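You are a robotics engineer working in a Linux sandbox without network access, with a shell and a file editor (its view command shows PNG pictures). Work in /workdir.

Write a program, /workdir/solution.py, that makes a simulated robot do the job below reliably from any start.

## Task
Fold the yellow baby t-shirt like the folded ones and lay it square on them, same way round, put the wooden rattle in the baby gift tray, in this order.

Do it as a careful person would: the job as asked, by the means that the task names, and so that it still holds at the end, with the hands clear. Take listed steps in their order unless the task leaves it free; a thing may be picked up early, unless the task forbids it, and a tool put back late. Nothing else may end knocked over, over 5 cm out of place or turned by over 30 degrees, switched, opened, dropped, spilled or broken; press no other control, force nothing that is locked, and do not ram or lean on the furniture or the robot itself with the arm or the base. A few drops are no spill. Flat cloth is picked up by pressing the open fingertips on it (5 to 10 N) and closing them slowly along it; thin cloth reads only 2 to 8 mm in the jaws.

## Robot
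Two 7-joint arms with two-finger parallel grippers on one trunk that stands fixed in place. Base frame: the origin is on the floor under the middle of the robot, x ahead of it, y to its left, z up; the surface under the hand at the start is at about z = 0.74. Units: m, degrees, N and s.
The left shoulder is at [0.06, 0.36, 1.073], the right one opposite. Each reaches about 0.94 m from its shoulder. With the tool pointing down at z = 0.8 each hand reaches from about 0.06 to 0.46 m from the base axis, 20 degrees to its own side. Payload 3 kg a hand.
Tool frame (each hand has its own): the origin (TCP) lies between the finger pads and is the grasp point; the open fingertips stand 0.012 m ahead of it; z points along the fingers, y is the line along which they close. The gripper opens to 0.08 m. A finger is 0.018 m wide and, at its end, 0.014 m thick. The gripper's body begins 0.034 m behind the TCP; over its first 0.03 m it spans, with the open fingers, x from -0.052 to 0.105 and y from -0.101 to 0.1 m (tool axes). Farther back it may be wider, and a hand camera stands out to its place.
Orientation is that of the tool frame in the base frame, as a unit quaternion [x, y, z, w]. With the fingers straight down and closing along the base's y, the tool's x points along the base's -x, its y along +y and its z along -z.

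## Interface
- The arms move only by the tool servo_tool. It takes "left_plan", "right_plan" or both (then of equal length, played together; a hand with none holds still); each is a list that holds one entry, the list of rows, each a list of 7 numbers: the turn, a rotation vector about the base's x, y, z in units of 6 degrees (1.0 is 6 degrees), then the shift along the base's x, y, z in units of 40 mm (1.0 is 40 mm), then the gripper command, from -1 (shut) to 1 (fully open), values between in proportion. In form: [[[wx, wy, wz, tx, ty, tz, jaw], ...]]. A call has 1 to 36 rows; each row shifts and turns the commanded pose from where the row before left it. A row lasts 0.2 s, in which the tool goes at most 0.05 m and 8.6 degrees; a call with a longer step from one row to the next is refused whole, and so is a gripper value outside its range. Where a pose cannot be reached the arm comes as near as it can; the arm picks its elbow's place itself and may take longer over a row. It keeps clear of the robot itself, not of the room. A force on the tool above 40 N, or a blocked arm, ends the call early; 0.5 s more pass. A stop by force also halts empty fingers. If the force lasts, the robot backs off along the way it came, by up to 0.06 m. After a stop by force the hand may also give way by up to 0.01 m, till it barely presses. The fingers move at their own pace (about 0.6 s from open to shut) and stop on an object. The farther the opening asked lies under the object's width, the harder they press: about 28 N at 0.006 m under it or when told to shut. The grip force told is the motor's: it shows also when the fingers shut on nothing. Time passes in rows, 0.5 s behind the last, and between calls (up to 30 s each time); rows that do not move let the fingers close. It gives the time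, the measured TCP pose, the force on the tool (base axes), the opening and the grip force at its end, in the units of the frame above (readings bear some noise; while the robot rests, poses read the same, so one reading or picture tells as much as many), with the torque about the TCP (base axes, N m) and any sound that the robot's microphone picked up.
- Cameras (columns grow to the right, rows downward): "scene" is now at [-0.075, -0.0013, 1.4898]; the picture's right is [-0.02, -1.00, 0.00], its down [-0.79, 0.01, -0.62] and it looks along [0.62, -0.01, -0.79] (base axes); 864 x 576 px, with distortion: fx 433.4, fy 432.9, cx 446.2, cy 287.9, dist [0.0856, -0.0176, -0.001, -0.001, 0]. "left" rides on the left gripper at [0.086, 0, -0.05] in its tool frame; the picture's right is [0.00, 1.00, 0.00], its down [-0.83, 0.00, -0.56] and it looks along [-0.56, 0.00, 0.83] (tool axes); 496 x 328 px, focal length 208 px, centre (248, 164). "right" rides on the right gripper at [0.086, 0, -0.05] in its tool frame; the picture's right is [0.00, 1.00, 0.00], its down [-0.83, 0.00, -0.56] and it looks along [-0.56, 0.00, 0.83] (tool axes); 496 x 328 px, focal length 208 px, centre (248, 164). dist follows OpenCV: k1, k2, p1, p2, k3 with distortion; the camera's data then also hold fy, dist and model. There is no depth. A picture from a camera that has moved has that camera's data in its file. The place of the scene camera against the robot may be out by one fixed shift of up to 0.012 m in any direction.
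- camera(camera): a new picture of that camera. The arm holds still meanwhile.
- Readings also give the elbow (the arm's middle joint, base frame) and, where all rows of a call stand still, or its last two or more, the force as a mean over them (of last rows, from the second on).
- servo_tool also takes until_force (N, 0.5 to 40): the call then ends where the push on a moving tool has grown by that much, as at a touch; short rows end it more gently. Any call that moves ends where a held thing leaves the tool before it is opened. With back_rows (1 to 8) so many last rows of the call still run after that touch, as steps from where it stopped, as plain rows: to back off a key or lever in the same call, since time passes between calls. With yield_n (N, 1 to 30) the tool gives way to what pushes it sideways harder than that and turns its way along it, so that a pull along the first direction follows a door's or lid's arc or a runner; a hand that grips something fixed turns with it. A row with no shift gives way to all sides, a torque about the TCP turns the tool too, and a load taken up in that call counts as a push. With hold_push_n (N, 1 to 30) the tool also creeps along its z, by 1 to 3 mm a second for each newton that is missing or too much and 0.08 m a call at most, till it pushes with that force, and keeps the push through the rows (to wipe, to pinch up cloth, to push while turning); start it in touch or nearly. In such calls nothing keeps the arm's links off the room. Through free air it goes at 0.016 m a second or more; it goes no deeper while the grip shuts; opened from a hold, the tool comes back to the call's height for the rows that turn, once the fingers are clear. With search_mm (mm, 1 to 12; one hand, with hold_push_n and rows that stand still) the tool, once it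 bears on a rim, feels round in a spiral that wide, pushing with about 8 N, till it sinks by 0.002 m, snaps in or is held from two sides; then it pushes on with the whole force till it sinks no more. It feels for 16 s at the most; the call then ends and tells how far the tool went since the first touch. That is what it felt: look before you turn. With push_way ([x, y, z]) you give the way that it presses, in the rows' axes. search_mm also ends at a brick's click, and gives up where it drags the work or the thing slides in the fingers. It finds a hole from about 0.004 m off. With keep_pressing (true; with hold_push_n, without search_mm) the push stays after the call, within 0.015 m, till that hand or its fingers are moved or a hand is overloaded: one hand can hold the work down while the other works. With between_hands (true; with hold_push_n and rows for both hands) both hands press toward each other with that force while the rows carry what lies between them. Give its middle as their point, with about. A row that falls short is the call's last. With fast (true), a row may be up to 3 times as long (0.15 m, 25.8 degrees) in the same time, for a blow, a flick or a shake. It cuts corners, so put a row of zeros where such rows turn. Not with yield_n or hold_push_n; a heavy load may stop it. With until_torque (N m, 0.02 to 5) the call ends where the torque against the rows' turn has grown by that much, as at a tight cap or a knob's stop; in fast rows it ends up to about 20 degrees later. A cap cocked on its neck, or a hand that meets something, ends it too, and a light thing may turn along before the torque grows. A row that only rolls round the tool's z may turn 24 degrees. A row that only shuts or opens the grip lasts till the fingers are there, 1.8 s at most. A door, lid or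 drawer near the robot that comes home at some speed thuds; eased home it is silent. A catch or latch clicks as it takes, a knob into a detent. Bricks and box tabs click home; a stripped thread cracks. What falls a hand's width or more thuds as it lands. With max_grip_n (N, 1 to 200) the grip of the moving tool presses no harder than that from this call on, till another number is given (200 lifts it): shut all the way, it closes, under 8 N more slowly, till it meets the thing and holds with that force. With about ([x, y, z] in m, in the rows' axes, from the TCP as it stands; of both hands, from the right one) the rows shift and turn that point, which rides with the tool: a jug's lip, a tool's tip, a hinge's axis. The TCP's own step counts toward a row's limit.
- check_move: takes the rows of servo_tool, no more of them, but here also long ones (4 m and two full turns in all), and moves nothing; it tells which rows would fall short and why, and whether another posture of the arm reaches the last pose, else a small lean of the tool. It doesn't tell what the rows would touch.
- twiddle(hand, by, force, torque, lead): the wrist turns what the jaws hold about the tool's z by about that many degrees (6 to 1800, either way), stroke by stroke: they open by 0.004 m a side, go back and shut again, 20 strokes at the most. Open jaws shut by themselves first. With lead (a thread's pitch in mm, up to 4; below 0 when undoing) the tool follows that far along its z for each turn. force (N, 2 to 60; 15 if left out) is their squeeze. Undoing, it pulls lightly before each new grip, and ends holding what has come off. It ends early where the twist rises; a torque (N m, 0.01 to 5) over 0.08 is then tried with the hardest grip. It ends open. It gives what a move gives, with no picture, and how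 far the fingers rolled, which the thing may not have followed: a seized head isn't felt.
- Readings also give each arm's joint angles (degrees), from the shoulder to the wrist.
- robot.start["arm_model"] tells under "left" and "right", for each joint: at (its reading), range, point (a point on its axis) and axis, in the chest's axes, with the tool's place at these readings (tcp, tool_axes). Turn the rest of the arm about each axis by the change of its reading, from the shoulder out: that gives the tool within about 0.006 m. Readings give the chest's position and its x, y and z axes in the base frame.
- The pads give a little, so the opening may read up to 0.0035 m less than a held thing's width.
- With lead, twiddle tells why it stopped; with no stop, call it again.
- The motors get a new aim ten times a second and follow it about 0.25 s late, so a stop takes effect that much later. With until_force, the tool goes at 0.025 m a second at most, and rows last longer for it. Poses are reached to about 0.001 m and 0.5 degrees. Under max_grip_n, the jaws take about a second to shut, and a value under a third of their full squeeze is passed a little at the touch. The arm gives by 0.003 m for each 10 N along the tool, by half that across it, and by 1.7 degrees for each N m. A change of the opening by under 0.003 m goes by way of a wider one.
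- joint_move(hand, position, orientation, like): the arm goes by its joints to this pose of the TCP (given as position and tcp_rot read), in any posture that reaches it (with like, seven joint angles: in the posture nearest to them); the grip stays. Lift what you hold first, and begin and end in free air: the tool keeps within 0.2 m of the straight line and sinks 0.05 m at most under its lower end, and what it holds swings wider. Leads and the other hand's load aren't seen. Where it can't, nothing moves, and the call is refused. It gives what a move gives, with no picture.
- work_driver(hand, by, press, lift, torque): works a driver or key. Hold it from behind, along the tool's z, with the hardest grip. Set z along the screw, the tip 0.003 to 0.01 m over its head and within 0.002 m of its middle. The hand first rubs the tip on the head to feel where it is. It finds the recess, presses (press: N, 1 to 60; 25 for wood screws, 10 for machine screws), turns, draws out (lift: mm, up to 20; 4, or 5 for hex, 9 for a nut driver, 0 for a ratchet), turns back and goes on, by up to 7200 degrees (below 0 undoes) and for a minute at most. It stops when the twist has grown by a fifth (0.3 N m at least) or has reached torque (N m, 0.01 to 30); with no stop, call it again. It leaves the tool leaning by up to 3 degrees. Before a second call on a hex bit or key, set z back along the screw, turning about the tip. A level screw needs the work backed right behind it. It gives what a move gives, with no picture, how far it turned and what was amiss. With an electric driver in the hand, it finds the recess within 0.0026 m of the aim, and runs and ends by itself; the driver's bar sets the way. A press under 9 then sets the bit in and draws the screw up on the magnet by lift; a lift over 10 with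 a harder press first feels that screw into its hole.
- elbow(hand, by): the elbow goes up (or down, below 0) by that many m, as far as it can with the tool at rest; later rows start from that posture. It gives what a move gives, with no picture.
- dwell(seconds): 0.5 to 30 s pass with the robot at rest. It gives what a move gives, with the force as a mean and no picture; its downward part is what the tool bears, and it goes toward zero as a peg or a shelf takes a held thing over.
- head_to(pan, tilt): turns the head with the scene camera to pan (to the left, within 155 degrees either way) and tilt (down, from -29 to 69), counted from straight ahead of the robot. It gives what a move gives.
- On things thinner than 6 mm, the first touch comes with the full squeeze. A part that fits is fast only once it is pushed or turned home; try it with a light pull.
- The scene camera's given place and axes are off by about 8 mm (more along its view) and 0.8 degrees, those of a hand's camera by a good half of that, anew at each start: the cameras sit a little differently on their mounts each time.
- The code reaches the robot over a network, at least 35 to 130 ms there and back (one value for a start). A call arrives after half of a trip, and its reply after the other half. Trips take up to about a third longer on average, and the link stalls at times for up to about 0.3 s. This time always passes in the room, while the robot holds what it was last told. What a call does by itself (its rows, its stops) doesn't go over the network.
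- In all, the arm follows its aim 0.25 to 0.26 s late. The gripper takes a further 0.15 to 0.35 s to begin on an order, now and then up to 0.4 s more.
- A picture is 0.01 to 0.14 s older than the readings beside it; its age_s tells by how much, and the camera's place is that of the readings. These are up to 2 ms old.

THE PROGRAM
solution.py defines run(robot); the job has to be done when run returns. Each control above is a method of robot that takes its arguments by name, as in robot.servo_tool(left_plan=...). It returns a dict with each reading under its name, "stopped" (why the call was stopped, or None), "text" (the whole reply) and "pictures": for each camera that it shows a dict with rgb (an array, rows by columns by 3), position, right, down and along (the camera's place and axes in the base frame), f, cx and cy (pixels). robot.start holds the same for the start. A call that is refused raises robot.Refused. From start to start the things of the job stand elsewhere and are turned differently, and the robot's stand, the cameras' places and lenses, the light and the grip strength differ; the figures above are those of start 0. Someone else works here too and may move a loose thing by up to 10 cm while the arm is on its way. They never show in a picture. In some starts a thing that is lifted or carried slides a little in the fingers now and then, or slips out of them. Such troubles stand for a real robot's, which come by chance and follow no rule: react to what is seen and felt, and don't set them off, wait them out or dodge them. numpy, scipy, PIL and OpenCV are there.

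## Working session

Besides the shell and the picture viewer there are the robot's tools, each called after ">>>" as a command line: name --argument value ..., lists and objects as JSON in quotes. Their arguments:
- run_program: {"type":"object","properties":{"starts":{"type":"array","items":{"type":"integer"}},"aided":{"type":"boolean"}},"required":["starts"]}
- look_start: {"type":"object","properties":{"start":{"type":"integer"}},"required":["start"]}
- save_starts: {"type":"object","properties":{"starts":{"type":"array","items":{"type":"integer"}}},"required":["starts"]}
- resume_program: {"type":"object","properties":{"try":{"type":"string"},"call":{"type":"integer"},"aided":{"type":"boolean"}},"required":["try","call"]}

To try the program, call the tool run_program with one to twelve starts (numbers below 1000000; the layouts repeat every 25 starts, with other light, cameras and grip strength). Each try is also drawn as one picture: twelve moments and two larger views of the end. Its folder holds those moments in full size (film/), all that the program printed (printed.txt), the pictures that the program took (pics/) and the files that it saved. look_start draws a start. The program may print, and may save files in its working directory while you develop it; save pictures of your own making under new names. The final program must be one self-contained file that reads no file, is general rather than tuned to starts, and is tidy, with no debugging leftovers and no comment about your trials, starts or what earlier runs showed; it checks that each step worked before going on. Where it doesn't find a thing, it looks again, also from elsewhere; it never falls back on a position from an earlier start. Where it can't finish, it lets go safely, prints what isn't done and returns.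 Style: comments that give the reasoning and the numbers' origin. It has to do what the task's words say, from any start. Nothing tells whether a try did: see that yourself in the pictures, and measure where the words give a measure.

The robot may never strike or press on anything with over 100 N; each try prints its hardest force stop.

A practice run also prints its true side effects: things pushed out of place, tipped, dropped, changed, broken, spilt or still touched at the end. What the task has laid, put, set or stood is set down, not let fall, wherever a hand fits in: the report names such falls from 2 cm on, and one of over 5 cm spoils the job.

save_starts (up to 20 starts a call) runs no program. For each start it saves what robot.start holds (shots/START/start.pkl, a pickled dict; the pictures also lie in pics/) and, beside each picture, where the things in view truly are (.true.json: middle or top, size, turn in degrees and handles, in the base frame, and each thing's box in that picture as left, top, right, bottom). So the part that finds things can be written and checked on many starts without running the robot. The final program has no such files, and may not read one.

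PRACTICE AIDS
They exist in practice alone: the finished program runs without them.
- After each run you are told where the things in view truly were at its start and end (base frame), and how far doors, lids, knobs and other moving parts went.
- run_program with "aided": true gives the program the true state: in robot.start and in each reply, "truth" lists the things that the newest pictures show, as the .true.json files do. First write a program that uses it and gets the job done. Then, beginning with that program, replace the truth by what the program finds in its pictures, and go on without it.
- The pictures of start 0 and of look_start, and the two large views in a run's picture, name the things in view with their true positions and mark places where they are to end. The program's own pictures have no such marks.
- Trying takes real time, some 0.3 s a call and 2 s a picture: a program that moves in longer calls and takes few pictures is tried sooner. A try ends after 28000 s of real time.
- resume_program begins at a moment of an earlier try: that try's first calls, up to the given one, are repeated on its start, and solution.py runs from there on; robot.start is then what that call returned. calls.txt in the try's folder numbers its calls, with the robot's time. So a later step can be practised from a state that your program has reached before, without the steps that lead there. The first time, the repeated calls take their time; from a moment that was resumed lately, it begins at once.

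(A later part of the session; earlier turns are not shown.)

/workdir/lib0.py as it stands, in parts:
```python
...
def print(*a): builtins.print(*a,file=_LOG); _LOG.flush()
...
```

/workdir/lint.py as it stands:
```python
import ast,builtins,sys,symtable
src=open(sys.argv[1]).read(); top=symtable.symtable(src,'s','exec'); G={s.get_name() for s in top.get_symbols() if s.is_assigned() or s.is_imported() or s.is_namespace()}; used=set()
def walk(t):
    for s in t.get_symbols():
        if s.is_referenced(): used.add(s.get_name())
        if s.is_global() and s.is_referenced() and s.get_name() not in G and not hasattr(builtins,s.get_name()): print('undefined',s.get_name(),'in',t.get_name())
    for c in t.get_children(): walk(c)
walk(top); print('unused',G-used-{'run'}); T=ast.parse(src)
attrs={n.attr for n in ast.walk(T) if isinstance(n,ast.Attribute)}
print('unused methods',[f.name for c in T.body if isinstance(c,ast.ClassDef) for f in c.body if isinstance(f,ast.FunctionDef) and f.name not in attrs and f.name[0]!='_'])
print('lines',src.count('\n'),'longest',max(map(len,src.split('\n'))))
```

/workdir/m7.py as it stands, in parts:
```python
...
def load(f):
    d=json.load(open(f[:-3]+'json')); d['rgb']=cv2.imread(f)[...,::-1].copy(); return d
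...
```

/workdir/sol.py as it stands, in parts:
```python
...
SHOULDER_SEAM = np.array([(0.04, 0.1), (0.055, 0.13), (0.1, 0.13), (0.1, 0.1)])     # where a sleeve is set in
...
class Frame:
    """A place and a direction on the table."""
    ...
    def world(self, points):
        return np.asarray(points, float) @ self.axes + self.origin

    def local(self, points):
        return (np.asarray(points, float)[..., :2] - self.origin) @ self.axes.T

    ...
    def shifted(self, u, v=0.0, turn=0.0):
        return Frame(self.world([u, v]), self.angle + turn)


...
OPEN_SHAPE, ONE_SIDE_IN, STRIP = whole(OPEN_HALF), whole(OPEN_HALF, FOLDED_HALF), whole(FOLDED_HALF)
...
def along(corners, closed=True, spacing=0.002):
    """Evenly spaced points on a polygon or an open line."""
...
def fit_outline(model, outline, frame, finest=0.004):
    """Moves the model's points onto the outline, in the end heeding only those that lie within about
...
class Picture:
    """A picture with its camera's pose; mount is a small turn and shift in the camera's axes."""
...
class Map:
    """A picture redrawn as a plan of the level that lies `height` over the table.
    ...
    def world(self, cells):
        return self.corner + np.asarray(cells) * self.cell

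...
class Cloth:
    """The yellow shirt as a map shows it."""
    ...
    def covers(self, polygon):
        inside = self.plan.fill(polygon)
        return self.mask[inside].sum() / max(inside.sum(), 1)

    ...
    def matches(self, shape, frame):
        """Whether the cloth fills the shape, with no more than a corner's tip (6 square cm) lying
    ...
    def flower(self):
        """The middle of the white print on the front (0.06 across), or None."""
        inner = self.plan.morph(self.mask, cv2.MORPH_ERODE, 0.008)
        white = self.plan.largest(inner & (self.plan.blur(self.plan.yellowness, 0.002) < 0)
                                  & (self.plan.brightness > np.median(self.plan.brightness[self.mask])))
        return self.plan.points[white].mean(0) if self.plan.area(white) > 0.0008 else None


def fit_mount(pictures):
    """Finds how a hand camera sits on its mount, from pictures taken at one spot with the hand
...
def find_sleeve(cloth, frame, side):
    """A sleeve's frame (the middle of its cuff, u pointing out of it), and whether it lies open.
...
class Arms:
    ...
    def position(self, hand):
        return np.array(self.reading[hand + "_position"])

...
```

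View /workdir/v/c.jpg

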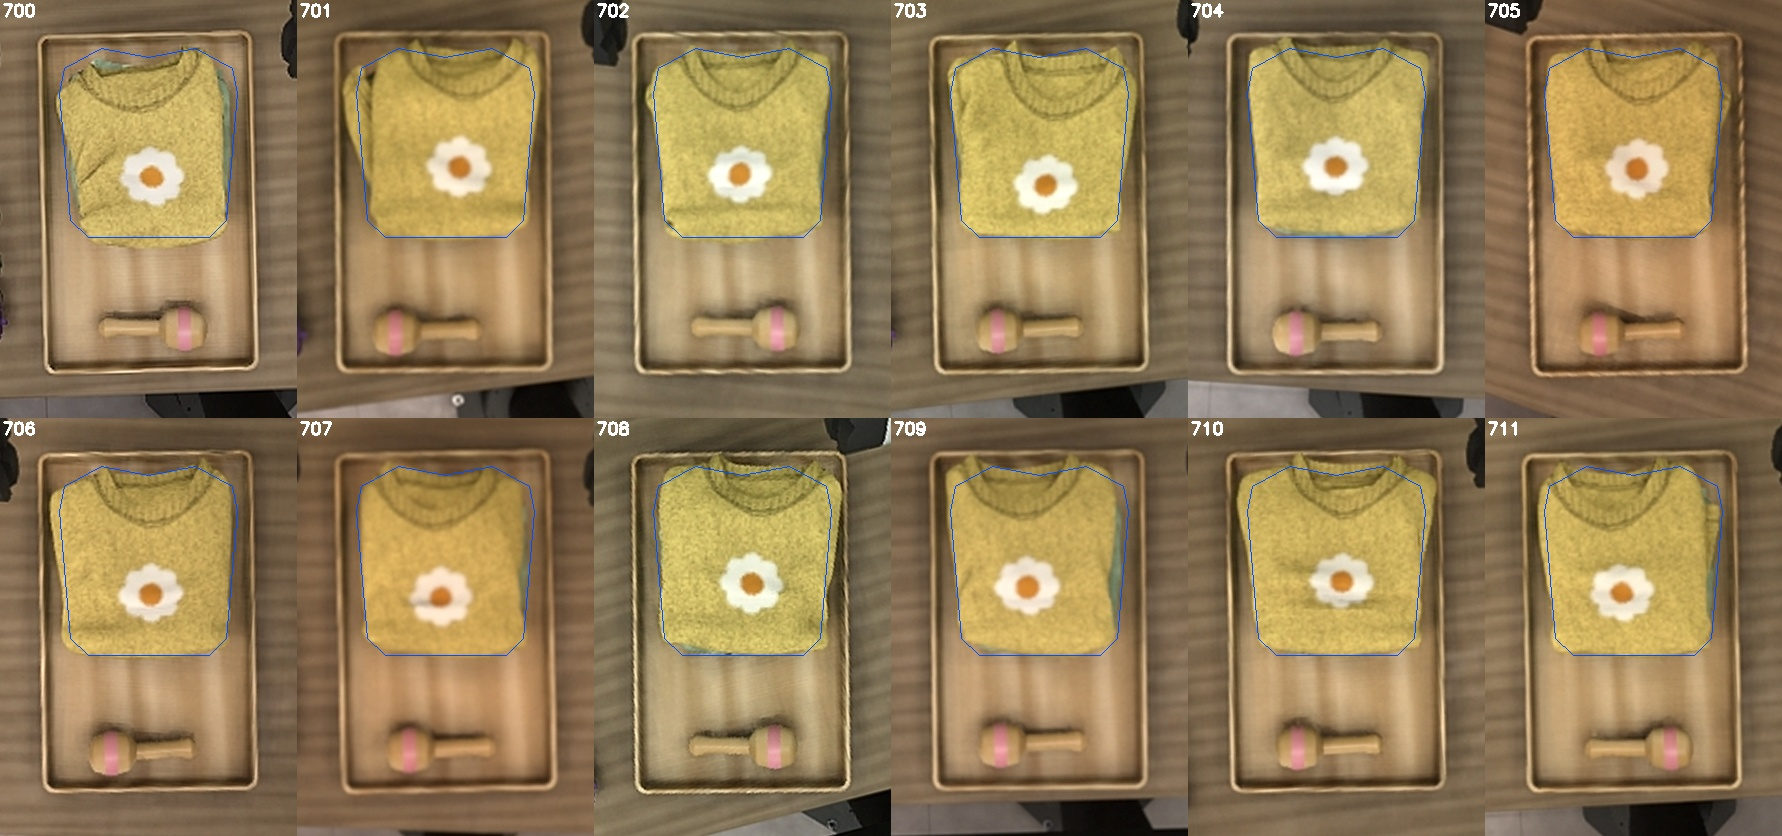

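View /workdir/v/d.jpg

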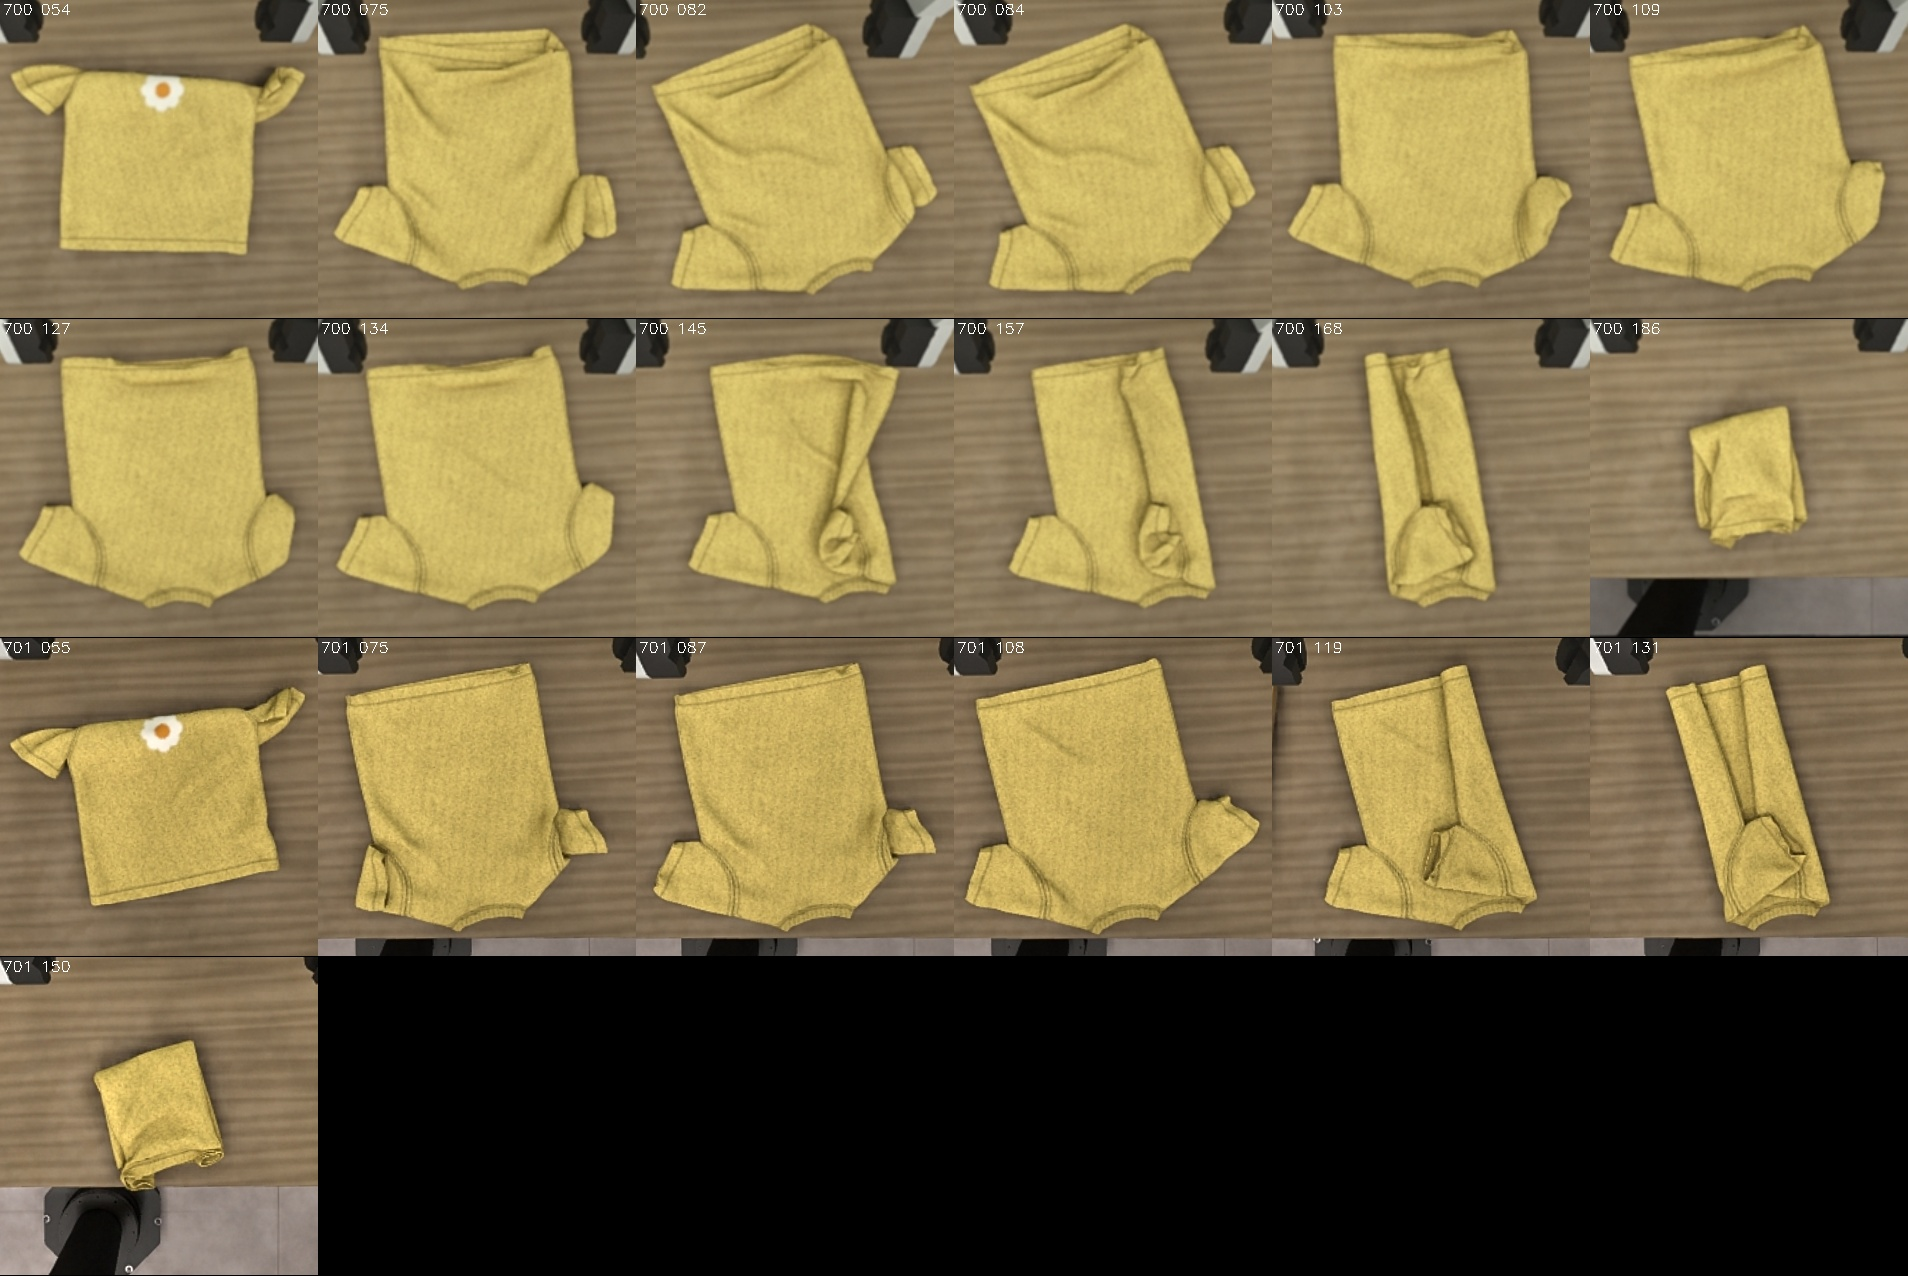

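```bash
cd /workdir && cat > t36.py <<'E'
# short sleeves: outline features, whether brushed, state in the next views
from m7 import *
def one2(d):
    try:
        fs=sorted(glob.glob(d+'/pics/*_right.png'))[1:]; mount=fit_mount([load(f) for f in fs[:4]])
    except Exception: return []
    seq=[]
    for f in fs[7:30]:
        P=Picture(load(f),mount)
        if P.position[2]<1.08: continue
        try: c=Cloth(Map(P,0.008,P.position[:2],0.3))
        except Trouble: break
        if c.area<0.06:
            if seq: break
            continue
        if c.flower() is not None: continue
        fr=max((fit_outline(along(OPEN_SHAPE),c.outline,Frame(c.points.mean(0),a).shifted(-0.165)) for a in (-20,0,20)),key=lambda r:r[1])[0]
        if not c.matches(OPEN_SHAPE,fr) and c.covers(fr.world(OPEN_SHAPE))<0.87:
            if seq: break
            continue
        L=fr.local(c.points); o={}
        for s in (1,-1):
            m=L[:,0]<0.2
            o[s]=(find_sleeve(c,fr,s)[1],np.percentile(L[m,1]*s,99.8),c.covers(fr.world(SHOULDER_SEAM*(1,s))))
        seq.append((int(f[-13:-10]),o))
    out=[]
    for k,(n,o) in enumerate(seq[:-1]):
        for s in (1,-1):
            if not o[s][0] and (k==0 or n-seq[k-1][0]>14):
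                t=''.join(('|' if b[0]-a[0]>14 else '')+('o' if b[1][s][0] else 'x') for a,b in zip(seq[k:],seq[k+1:]) if b[0]-a[0]>3)
                out.append((o[s][1],'%-14s %3d side %2d reach %3.0f seam %.2f then %s'%(d[5:],n,s,o[s][1]*1e3,o[s][2],t)))
    return out
ds=[d for r in sys.argv[1:] for d in sorted(glob.glob('runs/%s_*'%r))]
with Pool(4) as p: R=sum(p.map(one2,ds),[])
print(len(ds))
for _,l in sorted(R): print(l)
E
python3 t36.py 047 048 049 050 052 053 054 056 057
```

```text
98
054_start26     74 side  1 reach 140 seam 0.87 then |oo
050_start410    74 side  1 reach 146 seam 0.65 then |oo
048_start309    74 side  1 reach 146 seam 1.00 then o
056_start617    74 side -1 reach 147 seam 1.00 then o
050_start402    73 side  1 reach 147 seam 1.00 then oo
047_start32     74 side -1 reach 150 seam 1.00 then o|x
047_start26     74 side  1 reach 150 seam 1.00 then oo
049_start37     73 side -1 reach 151 seam 1.00 then o|xo
057_start710    74 side  1 reach 151 seam 1.00 then o
052_start405    73 side -1 reach 152 seam 1.00 then o
056_start613    74 side -1 reach 153 seam 1.00 then o
057_start703    73 side -1 reach 154 seam 1.00 then o
052_start430    74 side -1 reach 155 seam 1.00 then o
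047_start30     73 side -1 reach 156 seam 1.00 then o
049_start38     74 side -1 reach 156 seam 1.00 then xo
056_start623    74 side -1 reach 157 seam 1.00 then o
050_start410    93 side -1 reach 157 seam 1.00 then o
048_start305    72 side -1 reach 157 seam 1.00 then o
052_start455    75 side -1 reach 157 seam 1.00 then o
047_start25     93 side -1 reach 158 seam 1.00 then xo
049_start35     74 side  1 reach 158 seam 1.00 then o
048_start304    73 side  1 reach 158 seam 0.97 then o
047_start28    107 side -1 reach 158 seam 1.00 then xx|xxx
050_start407    74 side  1 reach 158 seam 1.00 then o
052_start480    73 side -1 reach 159 seam 1.00 then o
049_start25     76 side  1 reach 159 seam 1.00 then o
049_start34     73 side  1 reach 159 seam 1.00 then o
053_start16     74 side  1 reach 160 seam 1.00 then o
048_start306    92 side  1 reach 160 seam 1.00 then o
053_start17     74 side -1 reach 160 seam 1.00 then o
047_start29    123 side  1 reach 161 seam 0.50 then |o
048_start312    73 side  1 reach 161 seam 1.00 then o
047_start25     93 side  1 reach 161 seam 1.00 then oo
047_start28    137 side -1 reach 162 seam 1.00 then xx
056_start619    74 side  1 reach 162 seam 1.00 then o
054_start16    103 side -1 reach 162 seam 1.00 then x|xx
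057_start701    75 side  1 reach 164 seam 1.00 then o|o
057_start702    72 side  1 reach 164 seam 1.00 then o
047_start26     74 side -1 reach 164 seam 1.00 then xo
050_start401    73 side  1 reach 165 seam 1.00 then o
054_start26     93 side -1 reach 165 seam 1.00 then o
049_start26     75 side  1 reach 166 seam 0.84 then |oo
047_start28    137 side  1 reach 166 seam 1.00 then oo
054_start44     74 side  1 reach 166 seam 1.00 then o
054_start46     76 side  1 reach 168 seam 1.00 then o
057_start700   127 side -1 reach 168 seam 1.00 then x
047_start28     73 side  1 reach 169 seam 1.00 then xx|xoo|xoo
049_start30     74 side -1 reach 169 seam 1.00 then o
047_start28    107 side  1 reach 169 seam 1.00 then oo|xoo
048_start306    73 side  1 reach 169 seam 0.95 then |xo
054_start47     73 side  1 reach 169 seam 1.00 then o
049_start37    100 side -1 reach 170 seam 1.00 then o
049_start26     94 side -1 reach 170 seam 1.00 then o
056_start621    74 side  1 reach 171 seam 1.00 then oo
047_start28     73 side -1 reach 171 seam 1.00 then xo|xxx|xxx
047_start25     74 side  1 reach 172 seam 0.86 then |xoo
054_start16    127 side -1 reach 172 seam 1.00 then x
057_start700    75 side -1 reach 172 seam 1.00 then x|xx|xx
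057_start701    75 side -1 reach 173 seam 0.87 then x|o
056_start624    73 side  1 reach 174 seam 1.00 then o
057_start700   103 side -1 reach 174 seam 1.00 then x|xx
049_start37     73 side  1 reach 174 seam 0.80 then x|oo
050_start412    73 side  1 reach 177 seam 1.00 then o
056_start613    74 side  1 reach 178 seam 1.00 then o
054_start16     75 side -1 reach 180 seam 1.00 then x|xx|xx
047_start27     72 side -1 reach 180 seam 1.00 then o
048_start303    73 side -1 reach 184 seam 0.96 then o
049_start38     74 side  1 reach 184 seam 1.00 then oo
048_start27     71 side -1 reach 186 seam 1.00 then o
056_start621    74 side -1 reach 191 seam 1.00 then xo
050_start402    73 side -1 reach 194 seam 1.00 then xo
```

```bash
cd /workdir && cmp solution.py runs/057_start700/solution.py && cmp solution.py runs/056_start613/solution.py && echo same && python3 lint.py solution.py && grep -niE "trial|start [0-9]|earlier run|debug|truth|TODO" solution.py
```

```text
same
unused set()
unused methods []
lines 1245 longest 120
```

View /workdir/runs/057_start700/film.png

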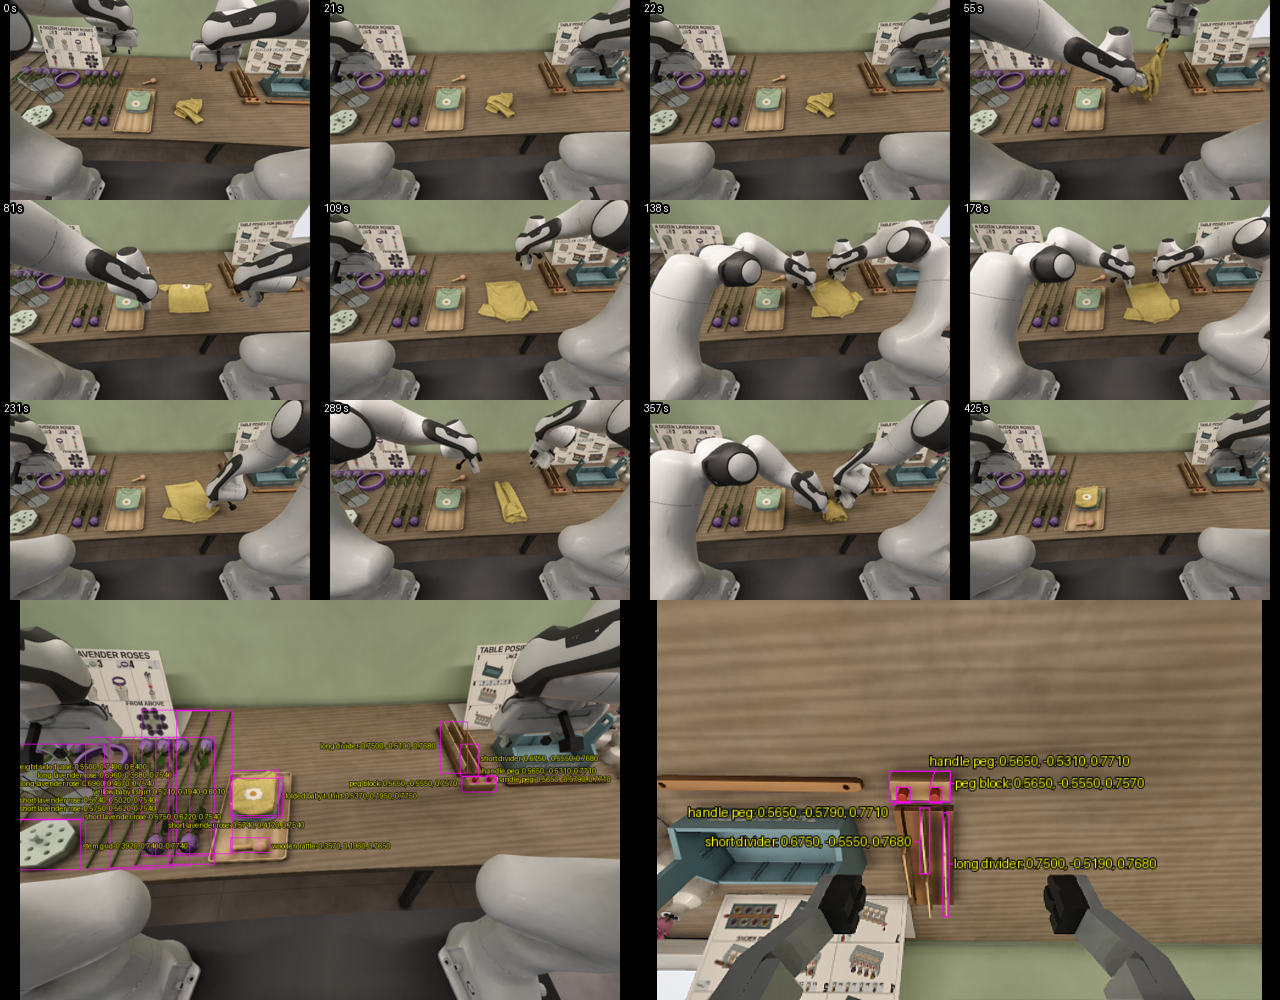

